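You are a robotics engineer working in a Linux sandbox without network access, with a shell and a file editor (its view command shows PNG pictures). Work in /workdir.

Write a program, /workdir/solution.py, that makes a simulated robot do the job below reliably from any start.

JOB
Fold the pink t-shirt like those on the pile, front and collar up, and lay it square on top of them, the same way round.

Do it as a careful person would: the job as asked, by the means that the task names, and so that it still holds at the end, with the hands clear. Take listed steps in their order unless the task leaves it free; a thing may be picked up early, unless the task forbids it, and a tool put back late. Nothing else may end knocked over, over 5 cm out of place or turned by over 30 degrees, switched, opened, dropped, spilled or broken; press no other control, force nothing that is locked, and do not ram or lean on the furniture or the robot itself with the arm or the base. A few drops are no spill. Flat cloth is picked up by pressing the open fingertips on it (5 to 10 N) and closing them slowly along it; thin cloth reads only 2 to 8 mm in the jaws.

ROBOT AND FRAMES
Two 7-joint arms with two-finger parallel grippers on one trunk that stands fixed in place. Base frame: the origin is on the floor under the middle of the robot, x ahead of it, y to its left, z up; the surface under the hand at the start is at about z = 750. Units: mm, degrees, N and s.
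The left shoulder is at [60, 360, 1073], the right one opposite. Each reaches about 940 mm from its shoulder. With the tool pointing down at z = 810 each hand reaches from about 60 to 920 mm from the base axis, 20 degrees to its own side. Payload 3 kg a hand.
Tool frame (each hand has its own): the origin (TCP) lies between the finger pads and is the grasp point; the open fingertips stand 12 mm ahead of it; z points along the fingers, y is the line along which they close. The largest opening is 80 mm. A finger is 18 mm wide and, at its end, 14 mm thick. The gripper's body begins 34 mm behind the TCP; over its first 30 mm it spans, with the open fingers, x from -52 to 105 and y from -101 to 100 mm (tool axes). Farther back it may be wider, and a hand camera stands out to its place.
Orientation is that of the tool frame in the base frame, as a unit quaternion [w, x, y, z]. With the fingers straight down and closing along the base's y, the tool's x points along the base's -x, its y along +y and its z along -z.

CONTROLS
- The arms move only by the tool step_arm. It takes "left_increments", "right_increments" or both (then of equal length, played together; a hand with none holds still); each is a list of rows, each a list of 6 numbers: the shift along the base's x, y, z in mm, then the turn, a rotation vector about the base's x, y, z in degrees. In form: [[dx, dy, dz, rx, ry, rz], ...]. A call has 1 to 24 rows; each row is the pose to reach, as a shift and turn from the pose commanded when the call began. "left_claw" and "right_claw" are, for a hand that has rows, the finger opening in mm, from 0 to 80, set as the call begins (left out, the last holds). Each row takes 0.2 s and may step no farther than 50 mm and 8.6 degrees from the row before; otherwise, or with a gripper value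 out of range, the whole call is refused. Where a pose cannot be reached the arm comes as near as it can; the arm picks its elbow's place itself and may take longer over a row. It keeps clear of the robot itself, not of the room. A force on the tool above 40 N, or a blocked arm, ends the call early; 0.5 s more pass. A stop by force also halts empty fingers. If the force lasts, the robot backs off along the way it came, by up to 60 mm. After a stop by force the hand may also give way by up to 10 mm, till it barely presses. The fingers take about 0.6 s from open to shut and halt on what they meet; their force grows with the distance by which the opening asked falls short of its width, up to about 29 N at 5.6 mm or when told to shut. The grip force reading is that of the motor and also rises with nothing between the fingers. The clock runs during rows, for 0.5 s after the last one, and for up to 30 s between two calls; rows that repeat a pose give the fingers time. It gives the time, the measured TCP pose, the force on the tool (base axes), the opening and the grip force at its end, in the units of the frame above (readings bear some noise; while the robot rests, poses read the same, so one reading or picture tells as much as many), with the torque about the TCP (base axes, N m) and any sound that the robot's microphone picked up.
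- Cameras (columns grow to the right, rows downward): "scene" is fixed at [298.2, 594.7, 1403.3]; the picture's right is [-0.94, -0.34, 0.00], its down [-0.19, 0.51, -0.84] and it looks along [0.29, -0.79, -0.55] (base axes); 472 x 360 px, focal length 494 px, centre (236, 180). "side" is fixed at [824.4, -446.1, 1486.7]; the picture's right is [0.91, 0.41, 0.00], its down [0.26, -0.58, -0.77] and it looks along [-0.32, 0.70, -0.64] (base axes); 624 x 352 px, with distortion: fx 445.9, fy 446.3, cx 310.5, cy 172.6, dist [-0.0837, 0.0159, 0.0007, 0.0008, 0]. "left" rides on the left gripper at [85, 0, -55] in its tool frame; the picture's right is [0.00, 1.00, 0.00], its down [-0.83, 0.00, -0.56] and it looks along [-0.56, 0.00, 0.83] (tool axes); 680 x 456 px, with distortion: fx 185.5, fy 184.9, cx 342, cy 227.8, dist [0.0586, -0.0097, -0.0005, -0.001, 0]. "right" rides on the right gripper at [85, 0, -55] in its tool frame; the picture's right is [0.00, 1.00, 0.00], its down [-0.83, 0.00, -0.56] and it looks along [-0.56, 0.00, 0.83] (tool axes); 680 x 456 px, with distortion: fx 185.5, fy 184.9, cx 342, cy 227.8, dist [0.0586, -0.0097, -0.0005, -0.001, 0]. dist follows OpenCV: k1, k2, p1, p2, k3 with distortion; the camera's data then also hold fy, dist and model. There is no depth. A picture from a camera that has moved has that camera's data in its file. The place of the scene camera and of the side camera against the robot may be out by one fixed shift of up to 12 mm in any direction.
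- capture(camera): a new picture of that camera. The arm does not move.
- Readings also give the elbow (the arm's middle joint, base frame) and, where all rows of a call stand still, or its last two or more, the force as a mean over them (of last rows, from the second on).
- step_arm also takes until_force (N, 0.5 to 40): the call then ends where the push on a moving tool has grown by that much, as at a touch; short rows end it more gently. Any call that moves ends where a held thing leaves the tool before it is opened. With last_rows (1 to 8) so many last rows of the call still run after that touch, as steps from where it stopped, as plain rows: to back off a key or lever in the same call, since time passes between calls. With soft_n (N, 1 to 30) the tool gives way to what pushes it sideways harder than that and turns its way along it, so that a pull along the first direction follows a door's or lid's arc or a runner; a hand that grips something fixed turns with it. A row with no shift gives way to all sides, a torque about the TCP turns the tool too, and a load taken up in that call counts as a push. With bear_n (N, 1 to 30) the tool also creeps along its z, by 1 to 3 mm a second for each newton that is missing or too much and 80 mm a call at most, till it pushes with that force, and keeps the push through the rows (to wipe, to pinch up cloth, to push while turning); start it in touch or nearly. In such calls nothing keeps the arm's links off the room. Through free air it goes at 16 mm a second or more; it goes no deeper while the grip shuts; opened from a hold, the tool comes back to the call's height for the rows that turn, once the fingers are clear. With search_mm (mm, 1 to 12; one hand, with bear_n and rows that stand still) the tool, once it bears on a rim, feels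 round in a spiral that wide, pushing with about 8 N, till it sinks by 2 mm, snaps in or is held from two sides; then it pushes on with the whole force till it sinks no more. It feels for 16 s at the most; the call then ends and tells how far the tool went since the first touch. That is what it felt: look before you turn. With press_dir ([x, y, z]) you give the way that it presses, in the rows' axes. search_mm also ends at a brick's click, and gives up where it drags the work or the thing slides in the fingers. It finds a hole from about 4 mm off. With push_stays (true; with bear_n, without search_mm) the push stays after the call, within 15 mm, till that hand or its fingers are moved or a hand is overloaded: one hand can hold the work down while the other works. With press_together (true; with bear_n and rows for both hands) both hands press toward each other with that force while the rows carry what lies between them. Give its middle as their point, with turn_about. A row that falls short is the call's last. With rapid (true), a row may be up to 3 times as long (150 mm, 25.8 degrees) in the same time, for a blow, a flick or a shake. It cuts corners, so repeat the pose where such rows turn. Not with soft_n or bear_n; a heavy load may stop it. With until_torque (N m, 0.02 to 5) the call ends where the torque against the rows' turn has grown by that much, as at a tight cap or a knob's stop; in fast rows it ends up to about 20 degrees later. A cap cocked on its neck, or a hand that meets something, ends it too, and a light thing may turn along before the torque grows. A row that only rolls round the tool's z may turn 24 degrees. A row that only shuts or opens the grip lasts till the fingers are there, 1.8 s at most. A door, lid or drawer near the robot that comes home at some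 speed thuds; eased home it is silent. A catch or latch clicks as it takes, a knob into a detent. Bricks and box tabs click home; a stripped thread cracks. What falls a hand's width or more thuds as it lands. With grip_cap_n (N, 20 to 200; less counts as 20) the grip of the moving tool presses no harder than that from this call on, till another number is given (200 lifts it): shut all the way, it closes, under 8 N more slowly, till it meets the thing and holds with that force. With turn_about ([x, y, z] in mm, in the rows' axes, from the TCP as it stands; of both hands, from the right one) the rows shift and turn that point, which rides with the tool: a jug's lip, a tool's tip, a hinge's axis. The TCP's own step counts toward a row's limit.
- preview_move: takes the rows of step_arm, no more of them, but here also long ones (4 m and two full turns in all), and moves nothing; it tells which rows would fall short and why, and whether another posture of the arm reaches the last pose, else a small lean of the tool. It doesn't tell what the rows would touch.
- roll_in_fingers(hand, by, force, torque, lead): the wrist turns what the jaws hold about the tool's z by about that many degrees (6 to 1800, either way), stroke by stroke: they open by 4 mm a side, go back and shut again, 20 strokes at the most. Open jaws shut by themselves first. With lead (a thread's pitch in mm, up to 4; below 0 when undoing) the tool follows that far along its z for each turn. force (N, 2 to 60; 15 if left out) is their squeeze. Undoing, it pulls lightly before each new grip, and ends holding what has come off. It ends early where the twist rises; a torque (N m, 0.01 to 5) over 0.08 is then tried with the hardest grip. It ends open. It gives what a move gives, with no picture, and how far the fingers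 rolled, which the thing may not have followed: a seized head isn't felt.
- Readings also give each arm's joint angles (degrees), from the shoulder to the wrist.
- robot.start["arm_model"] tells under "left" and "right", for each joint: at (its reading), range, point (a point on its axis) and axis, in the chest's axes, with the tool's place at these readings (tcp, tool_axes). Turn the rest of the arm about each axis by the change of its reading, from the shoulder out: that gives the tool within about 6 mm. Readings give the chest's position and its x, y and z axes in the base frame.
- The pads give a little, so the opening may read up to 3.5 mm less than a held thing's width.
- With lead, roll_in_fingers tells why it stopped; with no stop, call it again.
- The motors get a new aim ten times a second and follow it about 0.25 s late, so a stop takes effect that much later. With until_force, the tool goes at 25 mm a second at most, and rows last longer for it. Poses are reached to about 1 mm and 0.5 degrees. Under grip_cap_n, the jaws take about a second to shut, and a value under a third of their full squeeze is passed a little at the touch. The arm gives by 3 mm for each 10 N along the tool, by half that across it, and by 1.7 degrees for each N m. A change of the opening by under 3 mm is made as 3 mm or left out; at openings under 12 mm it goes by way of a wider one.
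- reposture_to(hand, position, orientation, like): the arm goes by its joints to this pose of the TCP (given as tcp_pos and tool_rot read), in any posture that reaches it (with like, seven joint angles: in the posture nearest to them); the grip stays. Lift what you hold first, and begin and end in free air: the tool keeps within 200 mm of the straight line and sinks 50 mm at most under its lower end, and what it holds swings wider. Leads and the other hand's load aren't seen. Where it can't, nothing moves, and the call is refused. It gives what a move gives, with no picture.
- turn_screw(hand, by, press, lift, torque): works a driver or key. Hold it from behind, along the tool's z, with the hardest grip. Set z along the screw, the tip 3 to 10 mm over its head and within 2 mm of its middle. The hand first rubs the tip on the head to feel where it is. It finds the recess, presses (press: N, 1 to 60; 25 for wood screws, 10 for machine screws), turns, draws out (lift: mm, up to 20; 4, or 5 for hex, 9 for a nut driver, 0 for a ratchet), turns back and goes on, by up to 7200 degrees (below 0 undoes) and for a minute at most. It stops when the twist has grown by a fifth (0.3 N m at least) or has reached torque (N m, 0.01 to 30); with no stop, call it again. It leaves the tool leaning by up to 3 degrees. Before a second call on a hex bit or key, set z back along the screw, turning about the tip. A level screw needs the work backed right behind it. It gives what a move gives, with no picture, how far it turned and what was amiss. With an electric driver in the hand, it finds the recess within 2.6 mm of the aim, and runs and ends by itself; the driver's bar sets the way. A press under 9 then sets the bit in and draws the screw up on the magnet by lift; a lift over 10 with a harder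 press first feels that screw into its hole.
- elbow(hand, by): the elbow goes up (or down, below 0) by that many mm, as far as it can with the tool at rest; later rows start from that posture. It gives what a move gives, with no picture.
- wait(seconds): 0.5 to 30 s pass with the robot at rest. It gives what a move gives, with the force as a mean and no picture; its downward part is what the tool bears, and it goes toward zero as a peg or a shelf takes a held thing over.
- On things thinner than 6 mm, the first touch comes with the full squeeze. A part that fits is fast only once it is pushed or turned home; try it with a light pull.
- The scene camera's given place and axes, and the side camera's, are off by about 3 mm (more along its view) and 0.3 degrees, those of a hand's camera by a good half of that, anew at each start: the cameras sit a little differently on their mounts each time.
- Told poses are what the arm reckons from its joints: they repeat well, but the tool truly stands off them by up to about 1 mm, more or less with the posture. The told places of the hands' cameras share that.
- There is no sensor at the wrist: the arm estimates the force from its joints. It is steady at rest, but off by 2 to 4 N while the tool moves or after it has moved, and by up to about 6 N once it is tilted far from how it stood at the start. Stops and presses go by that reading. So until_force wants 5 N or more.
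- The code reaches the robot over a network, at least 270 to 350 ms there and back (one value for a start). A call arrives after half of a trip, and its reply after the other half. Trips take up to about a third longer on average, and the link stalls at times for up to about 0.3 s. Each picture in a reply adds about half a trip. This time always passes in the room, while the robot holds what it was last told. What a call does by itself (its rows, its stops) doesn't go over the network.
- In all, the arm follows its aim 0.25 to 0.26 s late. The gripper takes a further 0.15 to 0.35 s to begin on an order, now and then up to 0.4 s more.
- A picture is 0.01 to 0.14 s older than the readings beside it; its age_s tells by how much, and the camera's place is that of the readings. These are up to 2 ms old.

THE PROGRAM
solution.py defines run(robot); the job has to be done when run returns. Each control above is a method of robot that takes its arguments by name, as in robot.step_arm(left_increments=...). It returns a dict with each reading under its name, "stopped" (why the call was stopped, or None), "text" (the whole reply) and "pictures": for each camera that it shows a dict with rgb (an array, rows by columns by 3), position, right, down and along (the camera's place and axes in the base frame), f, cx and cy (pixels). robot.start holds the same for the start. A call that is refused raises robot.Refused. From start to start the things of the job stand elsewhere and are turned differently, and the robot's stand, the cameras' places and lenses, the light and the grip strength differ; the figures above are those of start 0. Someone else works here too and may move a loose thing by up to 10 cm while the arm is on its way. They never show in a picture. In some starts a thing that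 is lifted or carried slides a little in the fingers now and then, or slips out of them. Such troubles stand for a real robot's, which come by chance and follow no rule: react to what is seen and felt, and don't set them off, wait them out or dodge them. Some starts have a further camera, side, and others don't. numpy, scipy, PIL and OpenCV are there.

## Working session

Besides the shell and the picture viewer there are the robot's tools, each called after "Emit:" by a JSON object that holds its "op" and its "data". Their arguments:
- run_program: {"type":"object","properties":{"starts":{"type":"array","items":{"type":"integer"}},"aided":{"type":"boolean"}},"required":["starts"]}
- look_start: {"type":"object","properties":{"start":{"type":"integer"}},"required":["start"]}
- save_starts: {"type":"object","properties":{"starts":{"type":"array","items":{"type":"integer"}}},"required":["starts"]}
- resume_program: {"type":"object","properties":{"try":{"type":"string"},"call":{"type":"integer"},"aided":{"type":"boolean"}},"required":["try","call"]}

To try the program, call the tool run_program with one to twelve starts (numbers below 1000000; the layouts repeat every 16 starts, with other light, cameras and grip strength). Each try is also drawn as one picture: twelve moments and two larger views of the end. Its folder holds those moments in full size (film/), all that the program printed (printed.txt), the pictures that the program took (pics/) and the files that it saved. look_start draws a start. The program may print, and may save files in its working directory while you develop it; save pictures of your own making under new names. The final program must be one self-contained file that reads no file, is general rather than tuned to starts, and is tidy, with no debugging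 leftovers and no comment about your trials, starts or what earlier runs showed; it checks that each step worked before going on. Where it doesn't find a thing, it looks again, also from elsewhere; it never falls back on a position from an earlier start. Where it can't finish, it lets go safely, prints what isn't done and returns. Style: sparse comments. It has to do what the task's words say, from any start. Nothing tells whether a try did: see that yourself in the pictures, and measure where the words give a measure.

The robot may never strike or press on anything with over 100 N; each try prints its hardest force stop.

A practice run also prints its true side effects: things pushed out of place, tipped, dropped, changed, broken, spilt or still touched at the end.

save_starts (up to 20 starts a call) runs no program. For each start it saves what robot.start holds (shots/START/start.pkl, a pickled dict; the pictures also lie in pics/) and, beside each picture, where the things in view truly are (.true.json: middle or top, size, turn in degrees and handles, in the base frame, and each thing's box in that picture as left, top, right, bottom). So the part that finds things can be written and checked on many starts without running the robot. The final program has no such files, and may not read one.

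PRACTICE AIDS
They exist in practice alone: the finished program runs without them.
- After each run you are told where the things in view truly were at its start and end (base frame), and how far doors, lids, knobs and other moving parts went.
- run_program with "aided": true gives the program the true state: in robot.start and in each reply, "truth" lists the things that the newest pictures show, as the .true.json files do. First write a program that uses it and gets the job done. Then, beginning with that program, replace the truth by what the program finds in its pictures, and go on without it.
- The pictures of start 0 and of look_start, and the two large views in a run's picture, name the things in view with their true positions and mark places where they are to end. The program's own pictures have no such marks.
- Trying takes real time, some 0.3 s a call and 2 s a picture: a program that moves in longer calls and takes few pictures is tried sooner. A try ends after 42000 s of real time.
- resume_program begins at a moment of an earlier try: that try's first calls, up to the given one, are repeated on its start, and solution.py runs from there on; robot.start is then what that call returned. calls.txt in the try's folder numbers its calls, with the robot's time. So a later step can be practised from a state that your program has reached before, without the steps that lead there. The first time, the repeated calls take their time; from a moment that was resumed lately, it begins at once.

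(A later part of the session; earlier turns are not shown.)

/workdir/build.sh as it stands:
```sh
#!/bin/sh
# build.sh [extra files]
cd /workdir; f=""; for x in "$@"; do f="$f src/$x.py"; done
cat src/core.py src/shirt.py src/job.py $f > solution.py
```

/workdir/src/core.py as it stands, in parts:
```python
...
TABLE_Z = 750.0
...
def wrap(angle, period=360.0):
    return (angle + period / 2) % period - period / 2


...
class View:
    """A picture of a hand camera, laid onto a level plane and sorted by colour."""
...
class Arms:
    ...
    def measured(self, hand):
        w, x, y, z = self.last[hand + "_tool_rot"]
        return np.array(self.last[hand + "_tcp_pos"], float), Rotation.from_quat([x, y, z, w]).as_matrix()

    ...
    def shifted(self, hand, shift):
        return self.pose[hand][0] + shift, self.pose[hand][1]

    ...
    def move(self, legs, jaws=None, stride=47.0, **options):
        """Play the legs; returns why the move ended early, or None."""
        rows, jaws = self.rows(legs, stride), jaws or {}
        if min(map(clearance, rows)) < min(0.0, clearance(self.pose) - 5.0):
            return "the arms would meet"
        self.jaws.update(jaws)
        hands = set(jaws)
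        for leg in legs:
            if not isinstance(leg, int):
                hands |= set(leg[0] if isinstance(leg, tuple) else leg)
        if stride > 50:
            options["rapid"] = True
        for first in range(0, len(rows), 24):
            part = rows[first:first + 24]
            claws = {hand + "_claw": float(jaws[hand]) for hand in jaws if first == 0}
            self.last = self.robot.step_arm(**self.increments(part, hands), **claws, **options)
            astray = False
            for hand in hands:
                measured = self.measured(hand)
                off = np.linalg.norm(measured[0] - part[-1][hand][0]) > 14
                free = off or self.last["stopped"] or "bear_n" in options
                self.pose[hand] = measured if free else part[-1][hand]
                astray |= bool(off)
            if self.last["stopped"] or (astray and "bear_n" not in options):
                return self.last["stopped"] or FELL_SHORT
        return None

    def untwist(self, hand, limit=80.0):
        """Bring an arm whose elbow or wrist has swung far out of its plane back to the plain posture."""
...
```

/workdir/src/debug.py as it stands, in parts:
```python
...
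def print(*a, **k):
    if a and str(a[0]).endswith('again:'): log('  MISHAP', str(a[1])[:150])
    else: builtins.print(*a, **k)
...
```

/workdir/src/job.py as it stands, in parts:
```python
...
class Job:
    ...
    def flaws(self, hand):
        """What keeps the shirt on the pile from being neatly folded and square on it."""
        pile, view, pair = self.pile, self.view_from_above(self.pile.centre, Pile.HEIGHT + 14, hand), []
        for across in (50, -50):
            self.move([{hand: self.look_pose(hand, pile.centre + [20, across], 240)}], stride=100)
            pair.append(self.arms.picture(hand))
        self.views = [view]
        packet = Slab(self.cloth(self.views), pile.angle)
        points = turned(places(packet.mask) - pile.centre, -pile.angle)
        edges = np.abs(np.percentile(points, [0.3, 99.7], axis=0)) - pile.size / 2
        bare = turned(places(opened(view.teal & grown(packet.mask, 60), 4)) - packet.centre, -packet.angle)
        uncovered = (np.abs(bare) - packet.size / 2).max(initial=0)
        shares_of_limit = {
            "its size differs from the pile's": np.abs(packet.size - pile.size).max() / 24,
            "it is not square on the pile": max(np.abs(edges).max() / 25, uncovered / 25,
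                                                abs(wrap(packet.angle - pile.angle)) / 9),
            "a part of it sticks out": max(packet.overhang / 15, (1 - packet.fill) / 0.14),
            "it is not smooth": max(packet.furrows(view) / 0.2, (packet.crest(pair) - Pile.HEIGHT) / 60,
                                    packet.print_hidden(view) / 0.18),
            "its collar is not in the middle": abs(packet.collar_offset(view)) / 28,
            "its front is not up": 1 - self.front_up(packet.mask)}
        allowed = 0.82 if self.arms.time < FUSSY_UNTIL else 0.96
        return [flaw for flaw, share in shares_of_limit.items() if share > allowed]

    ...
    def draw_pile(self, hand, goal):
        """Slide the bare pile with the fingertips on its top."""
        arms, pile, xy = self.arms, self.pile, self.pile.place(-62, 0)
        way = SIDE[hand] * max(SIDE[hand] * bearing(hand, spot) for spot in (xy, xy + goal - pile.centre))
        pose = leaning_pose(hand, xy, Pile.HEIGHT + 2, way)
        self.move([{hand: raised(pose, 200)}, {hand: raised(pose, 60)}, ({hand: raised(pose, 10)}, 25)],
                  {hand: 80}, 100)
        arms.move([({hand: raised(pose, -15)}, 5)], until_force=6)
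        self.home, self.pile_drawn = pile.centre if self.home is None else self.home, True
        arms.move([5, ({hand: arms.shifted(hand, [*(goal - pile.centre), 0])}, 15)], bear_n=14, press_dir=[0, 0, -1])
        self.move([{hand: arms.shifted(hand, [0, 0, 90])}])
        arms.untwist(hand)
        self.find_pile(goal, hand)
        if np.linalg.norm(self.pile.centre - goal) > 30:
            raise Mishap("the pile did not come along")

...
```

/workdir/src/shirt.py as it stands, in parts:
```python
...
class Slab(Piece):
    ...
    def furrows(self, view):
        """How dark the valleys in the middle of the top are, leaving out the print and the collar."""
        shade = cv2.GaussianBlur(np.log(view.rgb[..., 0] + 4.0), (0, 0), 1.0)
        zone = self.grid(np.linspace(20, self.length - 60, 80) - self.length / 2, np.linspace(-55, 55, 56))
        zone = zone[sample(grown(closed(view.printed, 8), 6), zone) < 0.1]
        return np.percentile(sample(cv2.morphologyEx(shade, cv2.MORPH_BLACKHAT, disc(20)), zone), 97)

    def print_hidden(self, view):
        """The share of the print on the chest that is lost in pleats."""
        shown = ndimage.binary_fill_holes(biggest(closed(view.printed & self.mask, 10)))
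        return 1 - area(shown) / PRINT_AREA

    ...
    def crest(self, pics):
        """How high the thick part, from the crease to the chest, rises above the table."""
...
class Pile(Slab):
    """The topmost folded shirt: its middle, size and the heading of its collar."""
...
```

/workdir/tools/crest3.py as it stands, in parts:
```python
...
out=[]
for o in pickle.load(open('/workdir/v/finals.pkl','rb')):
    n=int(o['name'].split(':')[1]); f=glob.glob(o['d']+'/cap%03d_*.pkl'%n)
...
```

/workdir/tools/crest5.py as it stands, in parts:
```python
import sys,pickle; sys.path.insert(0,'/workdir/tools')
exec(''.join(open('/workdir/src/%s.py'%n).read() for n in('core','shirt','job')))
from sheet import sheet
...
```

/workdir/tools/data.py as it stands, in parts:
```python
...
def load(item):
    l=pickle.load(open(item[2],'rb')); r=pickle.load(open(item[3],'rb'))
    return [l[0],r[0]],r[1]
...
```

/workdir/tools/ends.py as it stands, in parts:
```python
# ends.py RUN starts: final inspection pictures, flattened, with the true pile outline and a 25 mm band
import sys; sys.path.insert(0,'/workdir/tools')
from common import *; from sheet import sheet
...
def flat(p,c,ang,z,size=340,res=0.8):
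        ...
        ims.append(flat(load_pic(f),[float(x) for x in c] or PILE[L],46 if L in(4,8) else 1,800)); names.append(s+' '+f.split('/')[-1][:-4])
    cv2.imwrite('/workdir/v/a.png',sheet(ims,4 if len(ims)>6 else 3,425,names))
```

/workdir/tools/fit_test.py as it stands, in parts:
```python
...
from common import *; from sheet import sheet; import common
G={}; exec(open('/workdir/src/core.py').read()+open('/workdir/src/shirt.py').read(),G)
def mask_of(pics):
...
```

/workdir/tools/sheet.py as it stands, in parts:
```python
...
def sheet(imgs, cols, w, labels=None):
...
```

```bash
cd /workdir; python - <<'E'
def edit(p,pairs):
    s=open(p).read()
    for a,b in pairs:
        assert s.count(a)==1,(p,a,s.count(a)); s=s.replace(a,b)
    open(p,'w').write(s)
edit('src/core.py',[("""                off = np.linalg.norm(measured[0] - part[-1][hand][0]) > 14
                free = off or self.last["stopped"] or "bear_n" in options
                self.pose[hand] = measured if free else part[-1][hand]
                astray |= bool(off)
""","""                off, aloft = np.linalg.norm(measured[0] - part[-1][hand][0]), measured[0][2] > TABLE_Z + 110
                drifted = off > (2.8 if aloft else 14) or self.last["stopped"] or "bear_n" in options
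                self.pose[hand] = measured if drifted else part[-1][hand]
                astray |= bool(off > 14)
""")])
edit('src/job.py',[("""        self.move([{hand: arms.shifted(hand, [0, 0, 90])}])
        arms.untwist(hand)""","""        arms.move([{hand: arms.shifted(hand, [0, 0, 90])}])
        arms.untwist(hand)""")])
E
grep -h -A1 "draw_pile" runs/032_start{36,40,52}/log.txt | grep -A1 "draw_pile<[a-z_]* t=.* \(24\|19\|20\|21\)r" | cut -c1-120 | head -40; grep -h -B4 -A8 "push_pile" runs/031_start292/log.txt | cut -c1-150 | head -60
```

```text
#30 draw_pile<make_room t=62.5 +5.6 24r 9s r [900,-96,800] f[-4,7,14] g80.0 j3=17 
     J [-12,36,-1,51,-2,103,-13] [6,78,18,51,-42,11,-157] 
--
#57 draw_pile<make_room t=112.0 +5.6 24r 9s r [899,-97,800] f[-2,3,14] g80.0 j3=16 
     J [-14,37,1,50,-3,103,-13] [6,78,16,52,-40,10,-157] 
--
#84 draw_pile<make_room t=162.1 +5.6 24r 8s r [900,-96,800] f[-4,6,13] g79.8 j3=15 
     J [-14,37,2,50,-4,103,-13] [7,78,15,52,-38,9,-158] 
--
#29 draw_pile<make_room t=63.7 +4.7 19r 8s r [834,-168,800] f[-5,5,15] g79.8 j3=-6 
     J [-5,28,3,65,-2,100,-3] [12,60,-7,81,-52,-10,-128] 
--
#56 draw_pile<make_room t=116.9 +4.9 19r 8s r [834,-168,800] f[-4,6,16] g79.8 j3=-6 
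     J [-7,28,5,65,-2,100,-2] [12,60,-6,82,-51,-9,-129] 
--
#83 draw_pile<make_room t=168.7 +4.7 19r 7s r [834,-169,800] f[-1,6,14] g80.0 j3=-5 
     J [-8,27,6,66,-3,99,-2] [12,60,-5,83,-47,-10,-134] 
--
#29 draw_pile<make_room t=65.5 +5.6 24r 9s r [904,-99,801] f[-5,6,14] g80.0 j3=18 
     J [-16,36,5,51,-6,103,-12] [6,79,18,49,-41,11,-157] 
--
#56 draw_pile<make_room t=115.3 +5.6 24r 9s r [903,-98,801] f[-3,6,14] g80.0 j3=17 
     J [-16,38,5,49,-6,104,-12] [6,79,17,49,-41,10,-157] 
--
#83 draw_pile<make_room t=166.2 +5.7 24r 9s r [904,-96,801] f[-4,6,15] g80.0 j3=18 
     J [-16,38,5,48,-6,104,-12] [6,80,18,49,-41,11,-157] 
  collar -8.0
  front True
  FLAWS []
  SLAB [749.8,152.5] angle 45.5 LxW 220.0 176.4 over 10.7 fill 94.4
#78 push_pile<return_pile t=196.7 +4.8 14r 3s l [645,259,987] f[0,-2,1] g79.6 j3=64 | r [795,-423,1158] f[0,3,0] g79.8 j3=-35 
#79 reposture left 1.6 [-59.5,23.1,61.1,138.2,-37.7,-8.2,-178.4]
#80 push_pile<return_pile t=203.5 +5.2 22r 42s l [779,124,772] f[-5,3,10] g79.4 j3=24 
#81 push_pile<return_pile t=206.0 +2.5 8r 8s l [736,167,978] f[-1,-3,0] g79.6 j3=48 
#82 view_from_above<return_pile t=209.4 +3.4 12r 2s l [755,105,1092] f[-1,-2,0] g79.6 j3=8 
  SLAB [862.6,51.5] angle 48.4 LxW 221.3 183.2 over 13.4 fill 95.8
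#84 push_pile<return_pile t=213.4 +4.0 13r 2s l [758,172,988] f[0,-3,2] g79.6 j3=45 | r [795,-423,1158] f[0,4,1] g79.8 j3=-34 
#85 reposture left 1.2 [-32.2,37.5,46.4,111.9,-35.4,2.6,-181.9]
#86 push_pile<return_pile t=220.1 +5.5 22r 43s l [884,31,774] f[-6,4,12] g79.8 j3=46 
#87 push_pile<return_pile t=222.5 +2.4 8r 14s l [843,75,977] f[0,-2,2] g79.6 j3=47 
#88 view_from_above<return_pile t=225.8 +3.3 12r 2s l [739,63,1092] f[0,-2,-1] g79.6 j3=7 
  SLAB [957.5,-53.6] angle 45.2 LxW 222.5 188.7 over 16.4 fill 97.3
done
```

```bash
cd /workdir; cat > tools/rescore.py <<'E'
import sys,pickle,re; sys.path.insert(0,'/workdir/tools')
from ends import flat, sheet
src=''.join(open('/workdir/src/%s.py'%n).read() for n in('core','shirt','job'))
src=src.replace('        allowed = 0.82','''        self.shares=dict(size=shares_of_limit["its size differs from the pile's"],edge=np.abs(edges).max()/25,bare=uncovered/25,turn=abs(wrap(packet.angle-pile.angle))/9,over=packet.overhang/15,fill=(1-packet.fill)/.14,fur=packet.furrows(view)/.2,crest=(packet.crest(pair)-40)/60,hid=packet.print_hidden(view)/.18,col=shares_of_limit["its collar is not in the middle"])\n        allowed = 0.82''')
exec(src)
class A: time=0
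R=[]
for o in pickle.load(open('/workdir/v/finals.pkl','rb')):
    if o['name']<'023' or len(o['pair'])<2: continue
    pile=Pile.__new__(Pile); pile.__dict__=o['pile']; j=Job.__new__(Job); j.pile=pile; j.arms=A(); P=list(o['pair'])
    j.arms.picture=lambda h:P.pop(0); j.move=lambda *a,**k:0; j.view_from_above=lambda *a:View(o['pic'],54); j.look_pose=lambda *a:0
    j.table=A(); j.table.top=pile.mask; j.flaws('left')
    s=sorted(j.shares.items(),key=lambda x:-x[1]); R.append((s[0][1],o['name'][4:]+' '+' '.join('%s%d'%(k,v*100) for k,v in s[:2]),flat(o['pic'],pile.centre,pile.angle,804,300,1.15)))
R.sort(key=lambda r:r[0]); print(len(R),[sum(r[0]<=t for r in R) for t in(.7,.82,.9,.96,1.1)])
for r in R: cv2.putText(r[2],r[1].split(' ',1)[1],(4,254),0,0.55,(255,255,255),2)
cv2.imwrite('/workdir/v/a.png',sheet([r[2] for r in R],9,220,[r[1].split()[0] for r in R]))
E
python tools/rescore.py
```

```text
51 [np.int64(20), np.int64(34), np.int64(39), np.int64(41), np.int64(45)]
```

View /workdir/v/a.png

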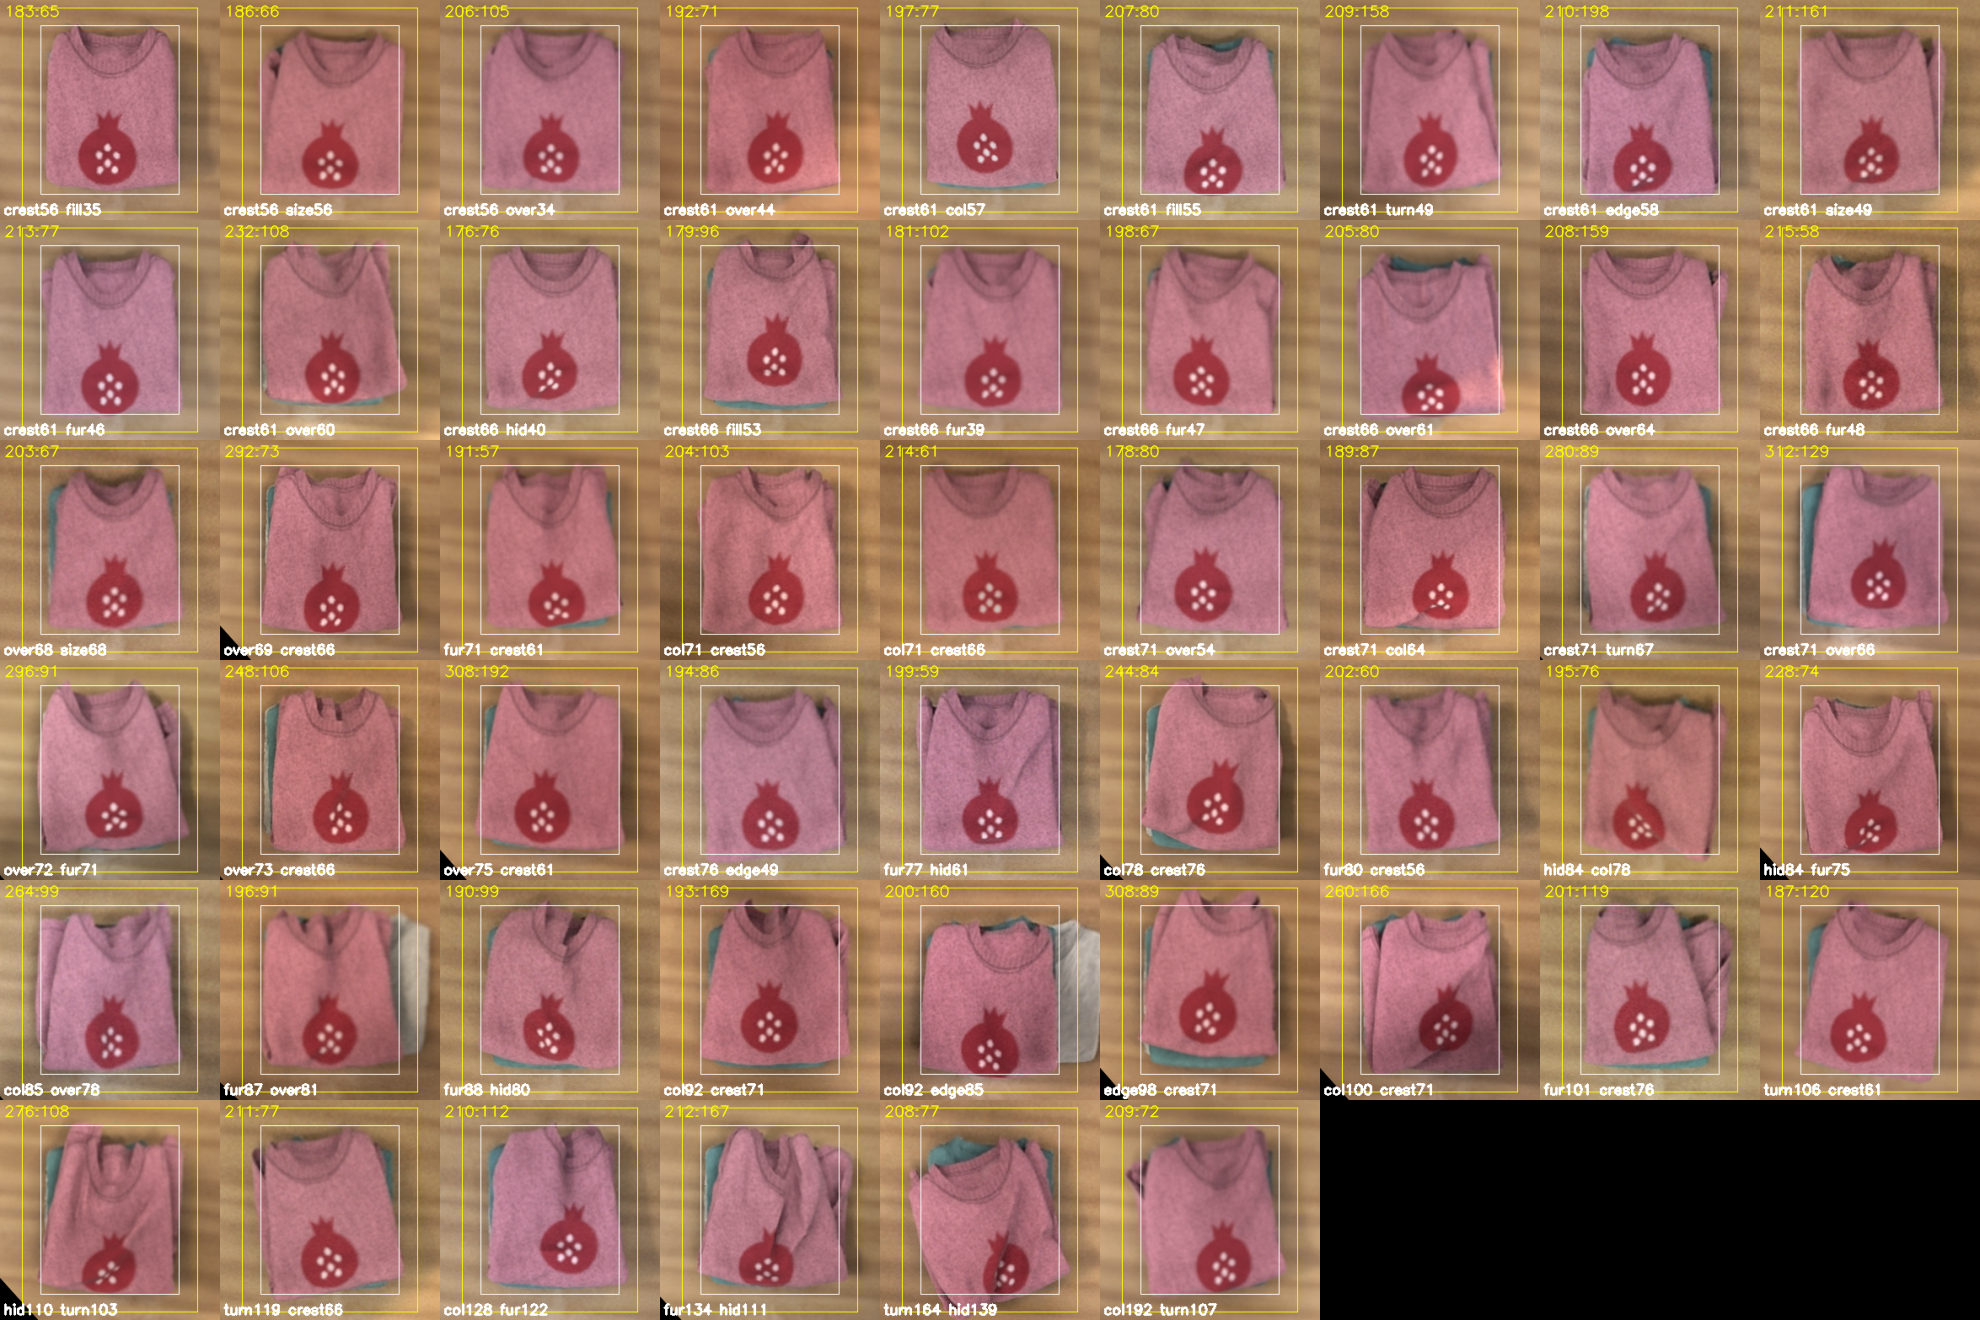

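```bash
cd /workdir; ./build.sh debug var1 ghost; for n in 4 40 1 19; do timeout 300 python tools/dry.py $n | grep -v "^#" | tail -1; done; ./build.sh; cp solution.py src/solution_033.py; awk 'length>120{print FILENAME": "FNR}' solution.py; python - <<'E'
import ast,re,collections
s=open('/workdir/solution.py').read(); t=ast.parse(s)
names=collections.Counter(re.findall(r'[A-Za-z_]\w*',s))
for n in ast.walk(t):
    if isinstance(n,(ast.FunctionDef,ast.ClassDef)) and names[n.name]<2: print('unused def',n.name)
    if isinstance(n,ast.Name) and isinstance(n.ctx,ast.Store) and names[n.id]<2: print('unused',n.id)
    if isinstance(n,ast.Attribute) and isinstance(n.ctx,ast.Store) and names[n.attr]<2: print('unused attr',n.attr)
    if isinstance(n,ast.FunctionDef):
        L={x.id for x in ast.walk(n) if isinstance(x,ast.Name) and isinstance(x.ctx,ast.Load)}
        for x in ast.walk(n):
            if isinstance(x,ast.Name) and isinstance(x.ctx,ast.Store) and x.id not in L and x.id!='_': print('unused local',n.name,x.id)
print(len(s.split('\n')),'lines', [w for w in ('truth','open(','pickle','START') if w in s])
E
diff src/solution_028.py solution.py | grep -c '^[<>]'
```

```text
done 150 3
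cap 176 3
done 113 2
done 115 3
unused def run
1467 lines []
171
```

```bash
cd /workdir && cmp solution.py src/solution_033.py && wc -l solution.py && ls runs | tail -5
```

```text
1466 solution.py
032_start68
032_start72
032_start8
032_start84
032_start88
```

Emit:
{"op": "run_program", "data": {"starts": [320,321,322,323,324,325,326,327,328,329,330,331]}}

```text
start 320: the program ran to its end; ended at 437 s after 173 calls; force stops 0; side effects: none; picture: runs/033_start320/film.png
truly, at the start (base frame, mm): pink t-shirt middle [602.0, 41.0, 772.0], its own corners (two of the hem, then the upper outer ends) [[549.0, 25.0, 753.0], [607.0, 46.0, 752.0], [627.0, -25.0, 751.0], [574.0, 161.0, 751.0]], the middle of its top edge [652.0, 70.0, 752.0], 22% lying open; folded teal t-shirt middle [540.0, -414.0, 781.0], turned -89.0 degrees; folded cream t-shirt middle [550.0, -410.0, 760.0], turned -91.0 degrees
truly, at the end (base frame, mm): pink t-shirt middle [525.0, -413.0, 806.0], its own corners (two of the hem, then the upper outer ends) [[619.0, -356.0, 794.0], [610.0, -484.0, 800.0], [540.0, -381.0, 800.0], [567.0, -446.0, 809.0]], the middle of its top edge [655.0, -389.0, 792.0], 28% lying open; folded teal t-shirt middle [540.0, -414.0, 781.0], turned -89.0 degrees; folded cream t-shirt middle [550.0, -410.0, 760.0], turned -91.0 degrees; perforated press basket middle [605.0, -660.0, 775.0], turned -90.0 degrees; black press plate middle [495.0, -675.0, 765.0], turned -90.0 degrees; pomegranate half middle [390.0, -685.0, 763.0], turned -90.0 degrees; steel juice pan middle [588.0, -775.0, 760.0], turned -90.0 degrees; white drain disc middle [455.0, -775.0, 754.0], turned -90.0 degrees
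truly, parts that move: door lever turns from 0 (shut) to 40 (open) degrees: -0 at the start, -0 to -0 on the way, -0 at the end
Folding again: its collar is not in the middle
Starting again: an arm fell short

start 321: the program ran to its end; ended at 197 s after 77 calls; force stops 0; side effects: none; picture: runs/033_start321/film.png
truly, at the start (base frame, mm): pink t-shirt middle [644.0, 26.0, 772.0], its own corners (two of the hem, then the upper outer ends) [[592.0, 6.0, 753.0], [649.0, 31.0, 752.0], [672.0, -38.0, 751.0], [608.0, 144.0, 751.0]], the middle of its top edge [692.0, 58.0, 752.0], 22% lying open; folded teal t-shirt middle [640.0, -414.0, 781.0], turned -89.0 degrees; folded cream t-shirt middle [650.0, -410.0, 760.0], turned -91.0 degrees
truly, at the end (base frame, mm): pink t-shirt middle [621.0, -415.0, 806.0], its own corners (two of the hem, then the upper outer ends) [[708.0, -383.0, 794.0], [745.0, -485.0, 801.0], [642.0, -387.0, 806.0], [631.0, -454.0, 803.0]], the middle of its top edge [737.0, -421.0, 793.0], 26% lying open; folded teal t-shirt middle [640.0, -414.0, 781.0], turned -89.0 degrees; folded cream t-shirt middle [650.0, -410.0, 760.0], turned -91.0 degrees; perforated press basket middle [705.0, -660.0, 775.0], turned -90.0 degrees; black press plate middle [595.0, -675.0, 765.0], turned -90.0 degrees; pomegranate half middle [490.0, -685.0, 763.0], turned -90.0 degrees; steel juice pan middle [688.0, -775.0, 760.0], turned -90.0 degrees; white drain disc middle [555.0, -775.0, 754.0], turned -90.0 degrees

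start 322: the program ran to its end; ended at 177 s after 71 calls; force stops 0; side effects: none; picture: runs/033_start322/film.png
truly, at the start (base frame, mm): pink t-shirt middle [646.0, -221.0, 772.0], its own corners (two of the hem, then the upper outer ends) [[605.0, -259.0, 753.0], [648.0, -214.0, 752.0], [696.0, -270.0, 751.0], [569.0, -125.0, 751.0]], the middle of its top edge [679.0, -174.0, 752.0], 21% lying open; folded teal t-shirt middle [540.0, -664.0, 781.0], turned -89.0 degrees; folded cream t-shirt middle [550.0, -660.0, 760.0], turned -91.0 degrees
truly, at the end (base frame, mm): pink t-shirt middle [531.0, -668.0, 807.0], its own corners (two of the hem, then the upper outer ends) [[608.0, -618.0, 795.0], [621.0, -711.0, 804.0], [537.0, -631.0, 805.0], [528.0, -631.0, 809.0]], the middle of its top edge [646.0, -675.0, 795.0], 25% lying open; folded teal t-shirt middle [540.0, -664.0, 781.0], turned -89.0 degrees; folded cream t-shirt middle [550.0, -660.0, 760.0], turned -91.0 degrees; perforated press basket middle [605.0, -910.0, 775.0], turned -90.0 degrees; black press plate middle [495.0, -925.0, 765.0], turned -90.0 degrees; pomegranate half middle [390.0, -935.0, 763.0], turned -90.0 degrees; steel juice pan middle [588.0, -1025.0, 760.0], turned -90.0 degrees; white drain disc middle [455.0, -1025.0, 754.0], turned -90.0 degrees

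start 323: the program ran to its end; ended at 253 s after 92 calls; force stops 0; side effects: none; picture: runs/033_start323/film.png
truly, at the start (base frame, mm): pink t-shirt middle [610.0, -244.0, 772.0], its own corners (two of the hem, then the upper outer ends) [[574.0, -287.0, 753.0], [611.0, -237.0, 752.0], [666.0, -287.0, 751.0], [522.0, -158.0, 752.0]], the middle of its top edge [637.0, -193.0, 752.0], 22% lying open; folded teal t-shirt middle [540.0, -664.0, 781.0], turned -89.0 degrees; folded cream t-shirt middle [550.0, -660.0, 760.0], turned -91.0 degrees
truly, at the end (base frame, mm): pink t-shirt middle [522.0, -666.0, 805.0], its own corners (two of the hem, then the upper outer ends) [[626.0, -616.0, 793.0], [608.0, -729.0, 796.0], [531.0, -642.0, 806.0], [528.0, -711.0, 797.0]], the middle of its top edge [648.0, -664.0, 793.0], 26% lying open; folded teal t-shirt middle [540.0, -664.0, 781.0], turned -89.0 degrees; folded cream t-shirt middle [550.0, -660.0, 760.0], turned -91.0 degrees; perforated press basket middle [605.0, -910.0, 775.0], turned -90.0 degrees; black press plate middle [495.0, -925.0, 765.0], turned -90.0 degrees; pomegranate half middle [390.0, -935.0, 763.0], turned -90.0 degrees; steel juice pan middle [588.0, -1025.0, 760.0], turned -90.0 degrees; white drain disc middle [455.0, -1025.0, 754.0], turned -90.0 degrees
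truly, parts that move: door lever turns from 0 (shut) to 40 (open) degrees: -0 at the start, -0 to -0 on the way, -0 at the end
Starting again: the cloth slipped out
Starting again: the cloth slipped out

start 324: the program ran to its end; ended at 271 s after 110 calls; force stops 0; side effects: none; picture: runs/033_start324/film.png
truly, at the start (base frame, mm): pink t-shirt middle [727.0, 237.0, 772.0], its own corners (two of the hem, then the upper outer ends) [[698.0, 190.0, 753.0], [727.0, 244.0, 752.0], [789.0, 204.0, 751.0], [626.0, 308.0, 752.0]], the middle of its top edge [745.0, 292.0, 752.0], 22% lying open
truly, at the end (base frame, mm): pink t-shirt middle [946.0, -66.0, 807.0], its own corners (two of the hem, then the upper outer ends) [[979.0, 5.0, 800.0], [1031.0, -45.0, 797.0], [953.0, -17.0, 817.0], [983.0, -83.0, 803.0]], the middle of its top edge [1052.0, 10.0, 793.0], 27% lying open; folded teal t-shirt middle [954.0, -56.0, 781.0], turned -43.0 degrees; folded cream t-shirt middle [958.0, -45.0, 760.0], turned -45.0 degrees

start 325: the program ran to its end; ended at 210 s after 81 calls; force stops 0; side effects: none; picture: runs/033_start325/film.png
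truly, at the start (base frame, mm): pink t-shirt middle [587.0, -282.0, 772.0], its own corners (two of the hem, then the upper outer ends) [[532.0, -290.0, 753.0], [592.0, -278.0, 752.0], [601.0, -351.0, 751.0], [577.0, -159.0, 751.0]], the middle of its top edge [641.0, -261.0, 752.0], 22% lying open; folded teal t-shirt middle [540.0, -714.0, 781.0], turned -89.0 degrees
truly, at the end (base frame, mm): pink t-shirt middle [533.0, -716.0, 806.0], its own corners (two of the hem, then the upper outer ends) [[642.0, -654.0, 796.0], [638.0, -784.0, 805.0], [543.0, -677.0, 805.0], [549.0, -746.0, 801.0]], the middle of its top edge [644.0, -702.0, 793.0], 26% lying open; folded teal t-shirt middle [540.0, -714.0, 781.0], turned -89.0 degrees; folded cream t-shirt middle [550.0, -710.0, 760.0], turned -91.0 degrees; perforated press basket middle [605.0, -960.0, 775.0], turned -90.0 degrees; black press plate middle [495.0, -975.0, 765.0], turned -90.0 degrees; pomegranate half middle [390.0, -985.0, 763.0], turned -90.0 degrees; steel juice pan middle [588.0, -1075.0, 760.0], turned -90.0 degrees; white drain disc middle [455.0, -1075.0, 754.0], turned -90.0 degrees

start 326: the program ran to its end; ended at 255 s after 92 calls; force stops 0; side effects: none; picture: runs/033_start326/film.png
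truly, at the start (base frame, mm): pink t-shirt middle [650.0, -221.0, 772.0], its own corners (two of the hem, then the upper outer ends) [[607.0, -256.0, 753.0], [653.0, -215.0, 752.0], [698.0, -273.0, 751.0], [579.0, -121.0, 751.0]], the middle of its top edge [686.0, -176.0, 752.0], 22% lying open; folded teal t-shirt middle [590.0, -614.0, 781.0], turned -89.0 degrees; folded cream t-shirt middle [600.0, -610.0, 760.0], turned -91.0 degrees
truly, at the end (base frame, mm): pink t-shirt middle [567.0, -612.0, 805.0], its own corners (two of the hem, then the upper outer ends) [[665.0, -530.0, 795.0], [684.0, -681.0, 800.0], [587.0, -564.0, 805.0], [571.0, -651.0, 796.0]], the middle of its top edge [688.0, -619.0, 793.0], 28% lying open; folded teal t-shirt middle [590.0, -614.0, 781.0], turned -89.0 degrees; folded cream t-shirt middle [600.0, -610.0, 760.0], turned -91.0 degrees; perforated press basket middle [655.0, -860.0, 775.0], turned -90.0 degrees; black press plate middle [545.0, -875.0, 765.0], turned -90.0 degrees; pomegranate half middle [440.0, -885.0, 763.0], turned -90.0 degrees; steel juice pan middle [638.0, -975.0, 760.0], turned -90.0 degrees; white drain disc middle [505.0, -975.0, 754.0], turned -90.0 degrees
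truly, parts that move: door lever turns from 0 (shut) to 40 (open) degrees: -0 at the start, -0 to -0 on the way, -0 at the end

start 327: the program ran to its end; ended at 191 s after 72 calls; force stops 0; side effects: none; picture: runs/033_start327/film.png
truly, at the start (base frame, mm): pink t-shirt middle [570.0, -221.0, 772.0], its own corners (two of the hem, then the upper outer ends) [[520.0, -246.0, 753.0], [574.0, -215.0, 752.0], [605.0, -282.0, 751.0], [522.0, -108.0, 751.0]], the middle of its top edge [615.0, -184.0, 752.0], 22% lying open; folded teal t-shirt middle [540.0, -614.0, 781.0], turned -89.0 degrees; folded cream t-shirt middle [550.0, -610.0, 760.0], turned -91.0 degrees
truly, at the end (base frame, mm): pink t-shirt middle [531.0, -617.0, 805.0], its own corners (two of the hem, then the upper outer ends) [[643.0, -548.0, 793.0], [640.0, -674.0, 794.0], [531.0, -573.0, 813.0], [545.0, -659.0, 802.0]], the middle of its top edge [647.0, -608.0, 804.0], 25% lying open; folded teal t-shirt middle [540.0, -614.0, 781.0], turned -89.0 degrees; folded cream t-shirt middle [550.0, -610.0, 760.0], turned -91.0 degrees; perforated press basket middle [605.0, -860.0, 775.0], turned -90.0 degrees; black press plate middle [495.0, -875.0, 765.0], turned -90.0 degrees; pomegranate half middle [390.0, -885.0, 763.0], turned -90.0 degrees; steel juice pan middle [588.0, -975.0, 760.0], turned -90.0 degrees; white drain disc middle [455.0, -975.0, 754.0], turned -90.0 degrees
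truly, parts that move: light switch rocker turns from -7 (shut) to 7 (open) degrees: 7 at the start, 7 to 7 on the way, 7 at the end; door lever turns from 0 (shut) to 40 (open) degrees: -0 at the start, -0 to -0 on the way, -0 at the end

start 328: the program ran to its end; ended at 399 s after 151 calls; force stops 0; side effects: none; picture: runs/033_start328/film.png
truly, at the start (base frame, mm): pink t-shirt middle [642.0, 240.0, 772.0], its own corners (two of the hem, then the upper outer ends) [[606.0, 198.0, 753.0], [644.0, 247.0, 752.0], [698.0, 198.0, 751.0], [554.0, 326.0, 751.0]], the middle of its top edge [669.0, 292.0, 752.0], 22% lying open; folded teal t-shirt middle [887.0, -124.0, 781.0], turned -44.0 degrees; folded cream t-shirt middle [891.0, -114.0, 760.0], turned -46.0 degrees
truly, at the end (base frame, mm): pink t-shirt middle [878.0, -129.0, 806.0], its own corners (two of the hem, then the upper outer ends) [[891.0, 14.0, 795.0], [981.0, -82.0, 796.0], [887.0, -104.0, 819.0], [912.0, -158.0, 804.0]], the middle of its top edge [965.0, -54.0, 793.0], 26% lying open; folded teal t-shirt middle [886.0, -127.0, 781.0], turned -48.0 degrees; folded cream t-shirt middle [894.0, -120.0, 760.0], turned -50.0 degrees; pomegranate half middle [972.0, -421.0, 763.0], turned -45.0 degrees

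start 329: the program ran to its end; ended at 160 s after 62 calls; force stops 0; side effects: none; picture: runs/033_start329/film.png
truly, at the start (base frame, mm): pink t-shirt middle [644.0, -182.0, 772.0], its own corners (two of the hem, then the upper outer ends) [[598.0, -213.0, 753.0], [648.0, -175.0, 752.0], [687.0, -237.0, 751.0], [582.0, -75.0, 751.0]], the middle of its top edge [684.0, -139.0, 752.0], 22% lying open; folded teal t-shirt middle [590.0, -664.0, 781.0], turned -89.0 degrees; folded cream t-shirt middle [600.0, -660.0, 760.0], turned -91.0 degrees
truly, at the end (base frame, mm): pink t-shirt middle [578.0, -666.0, 806.0], its own corners (two of the hem, then the upper outer ends) [[672.0, -628.0, 807.0], [697.0, -705.0, 794.0], [594.0, -638.0, 814.0], [585.0, -698.0, 804.0]], the middle of its top edge [690.0, -658.0, 798.0], 25% lying open; folded teal t-shirt middle [590.0, -664.0, 781.0], turned -89.0 degrees; folded cream t-shirt middle [600.0, -660.0, 760.0], turned -91.0 degrees; perforated press basket middle [655.0, -910.0, 775.0], turned -90.0 degrees; black press plate middle [545.0, -925.0, 765.0], turned -90.0 degrees; pomegranate half middle [440.0, -935.0, 763.0], turned -90.0 degrees; steel juice pan middle [638.0, -1025.0, 760.0], turned -90.0 degrees; white drain disc middle [505.0, -1025.0, 754.0], turned -90.0 degrees

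start 330: the program ran to its end; ended at 198 s after 73 calls; force stops 0; side effects: none; picture: runs/033_start330/film.png
truly, at the start (base frame, mm): pink t-shirt middle [550.0, -251.0, 772.0], its own corners (two of the hem, then the upper outer ends) [[496.0, -264.0, 753.0], [555.0, -246.0, 752.0], [570.0, -318.0, 751.0], [529.0, -130.0, 752.0]], the middle of its top edge [602.0, -226.0, 752.0], 22% lying open; folded teal t-shirt middle [490.0, -614.0, 781.0], turned -89.0 degrees; folded cream t-shirt middle [500.0, -610.0, 760.0], turned -91.0 degrees; light switch rocker middle [936.0, 0.0, 1193.0], turned to 7.0 degrees (shut -7.0, open 7.0)
truly, at the end (base frame, mm): pink t-shirt middle [478.0, -617.0, 806.0], its own corners (two of the hem, then the upper outer ends) [[580.0, -544.0, 794.0], [565.0, -654.0, 796.0], [482.0, -583.0, 804.0], [497.0, -664.0, 811.0]], the middle of its top edge [592.0, -603.0, 793.0], 26% lying open; folded teal t-shirt middle [490.0, -614.0, 781.0], turned -89.0 degrees; folded cream t-shirt middle [500.0, -610.0, 760.0], turned -91.0 degrees; perforated press basket middle [555.0, -860.0, 775.0], turned -90.0 degrees; black press plate middle [445.0, -875.0, 765.0], turned -90.0 degrees; pomegranate half middle [340.0, -885.0, 763.0], turned -90.0 degrees; steel juice pan middle [538.0, -975.0, 760.0], turned -90.0 degrees; white drain disc middle [405.0, -975.0, 754.0], turned -90.0 degrees
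truly, parts that move: light switch rocker turns from -7 (shut) to 7 (open) degrees: 7 at the start, 7 to 7 on the way, 7 at the end; door lever turns from 0 (shut) to 40 (open) degrees: -0 at the start, -0 to -0 on the way, -0 at the end

start 331: the program ran to its end; ended at 162 s after 64 calls; force stops 0; side effects: none; picture: runs/033_start331/film.png
truly, at the start (base frame, mm): pink t-shirt middle [590.0, -245.0, 772.0], its own corners (two of the hem, then the upper outer ends) [[537.0, -264.0, 753.0], [594.0, -240.0, 752.0], [617.0, -310.0, 751.0], [557.0, -126.0, 752.0]], the middle of its top edge [639.0, -214.0, 752.0], 22% lying open; folded teal t-shirt middle [490.0, -614.0, 781.0], turned -89.0 degrees; folded cream t-shirt middle [500.0, -610.0, 760.0], turned -91.0 degrees
truly, at the end (base frame, mm): pink t-shirt middle [476.0, -617.0, 806.0], its own corners (two of the hem, then the upper outer ends) [[548.0, -528.0, 801.0], [572.0, -696.0, 797.0], [498.0, -604.0, 803.0], [478.0, -644.0, 798.0]], the middle of its top edge [597.0, -611.0, 793.0], 26% lying open; folded teal t-shirt middle [490.0, -614.0, 781.0], turned -89.0 degrees; folded cream t-shirt middle [500.0, -610.0, 760.0], turned -91.0 degrees; perforated press basket middle [555.0, -860.0, 775.0], turned -90.0 degrees; black press plate middle [445.0, -875.0, 765.0], turned -90.0 degrees; pomegranate half middle [340.0, -885.0, 763.0], turned -90.0 degrees; steel juice pan middle [538.0, -975.0, 760.0], turned -90.0 degrees; white drain disc middle [405.0, -975.0, 754.0], turned -90.0 degrees
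truly, parts that move: light switch rocker turns from -7 (shut) to 7 (open) degrees: 7 at the start, 7 to 7 on the way, 7 at the end
```

```bash
cd /workdir && python tools/ends.py 033 320 321 322 323 324 325 && cp v/a.png v/e1.png && python tools/ends.py 033 326 327 328 329 330 331 && cp v/a.png v/e2.png; cat tools/ends.py
```

```text
# ends.py RUN starts: final inspection pictures, flattened, with the true pile outline and a 25 mm band
import sys; sys.path.insert(0,'/workdir/tools')
from common import *; from sheet import sheet
PILE={0:(540,-415),12:(540,-415),1:(640,-415),2:(540,-664),3:(540,-665),5:(540,-714),6:(590,-614),7:(540,-614),9:(590,-664),10:(490,-614),11:(490,-615),14:(490,-614),13:(640,-614),15:(640,-664),4:(958,-53),8:(887,-124)}
def flat(p,c,ang,z,size=340,res=0.8):
    a=np.array([np.cos(np.radians(ang)),np.sin(np.radians(ang))]); n=np.array([-a[1],a[0]])
    U,V=np.meshgrid(np.arange(size/2,-size/2,-res),np.arange(size/2,-size/2,-res),indexing='ij')
    P=np.array(c)+U[...,None]*a+V[...,None]*n
    u,v=project(p,np.dstack([P,np.full(U.shape,z)]))
    im=cv2.remap(p['rgb'],u.astype('f4'),v.astype('f4'),cv2.INTER_CUBIC)[:,:,::-1].copy()
    im=np.clip(im*(170/np.percentile(im,85)),0,255).astype(np.uint8)
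    m=im.shape[0]/2
    for g,col in((0,(255,255,255)),(25,(0,255,255))):
        cv2.rectangle(im,(int(m-(94.5+g)/res),int(m-(114.5+g)/res)),(int(m+(94.5+g)/res),int(m+(114.5+g)/res)),col,1)
    return im
if __name__=='__main__':
    run=sys.argv[1]; ims=[];names=[]
    for a in sys.argv[2:]:
        s,k,*c=a.split(':') if ':' in a else (a,'-1')
        fs=sorted(glob.glob('/workdir/runs/%s_start%s/pics/*.png'%(run,s)))
        f=fs[int(k)] if k.startswith('-') else [x for x in fs if x.split('/')[-1].startswith('%03d'%int(k))][0]
        L=int(s)%16
        ims.append(flat(load_pic(f),[float(x) for x in c] or PILE[L],46 if L in(4,8) else 1,800)); names.append(s+' '+f.split('/')[-1][:-4])
    cv2.imwrite('/workdir/v/a.png',sheet(ims,4 if len(ims)>6 else 3,425,names))
```

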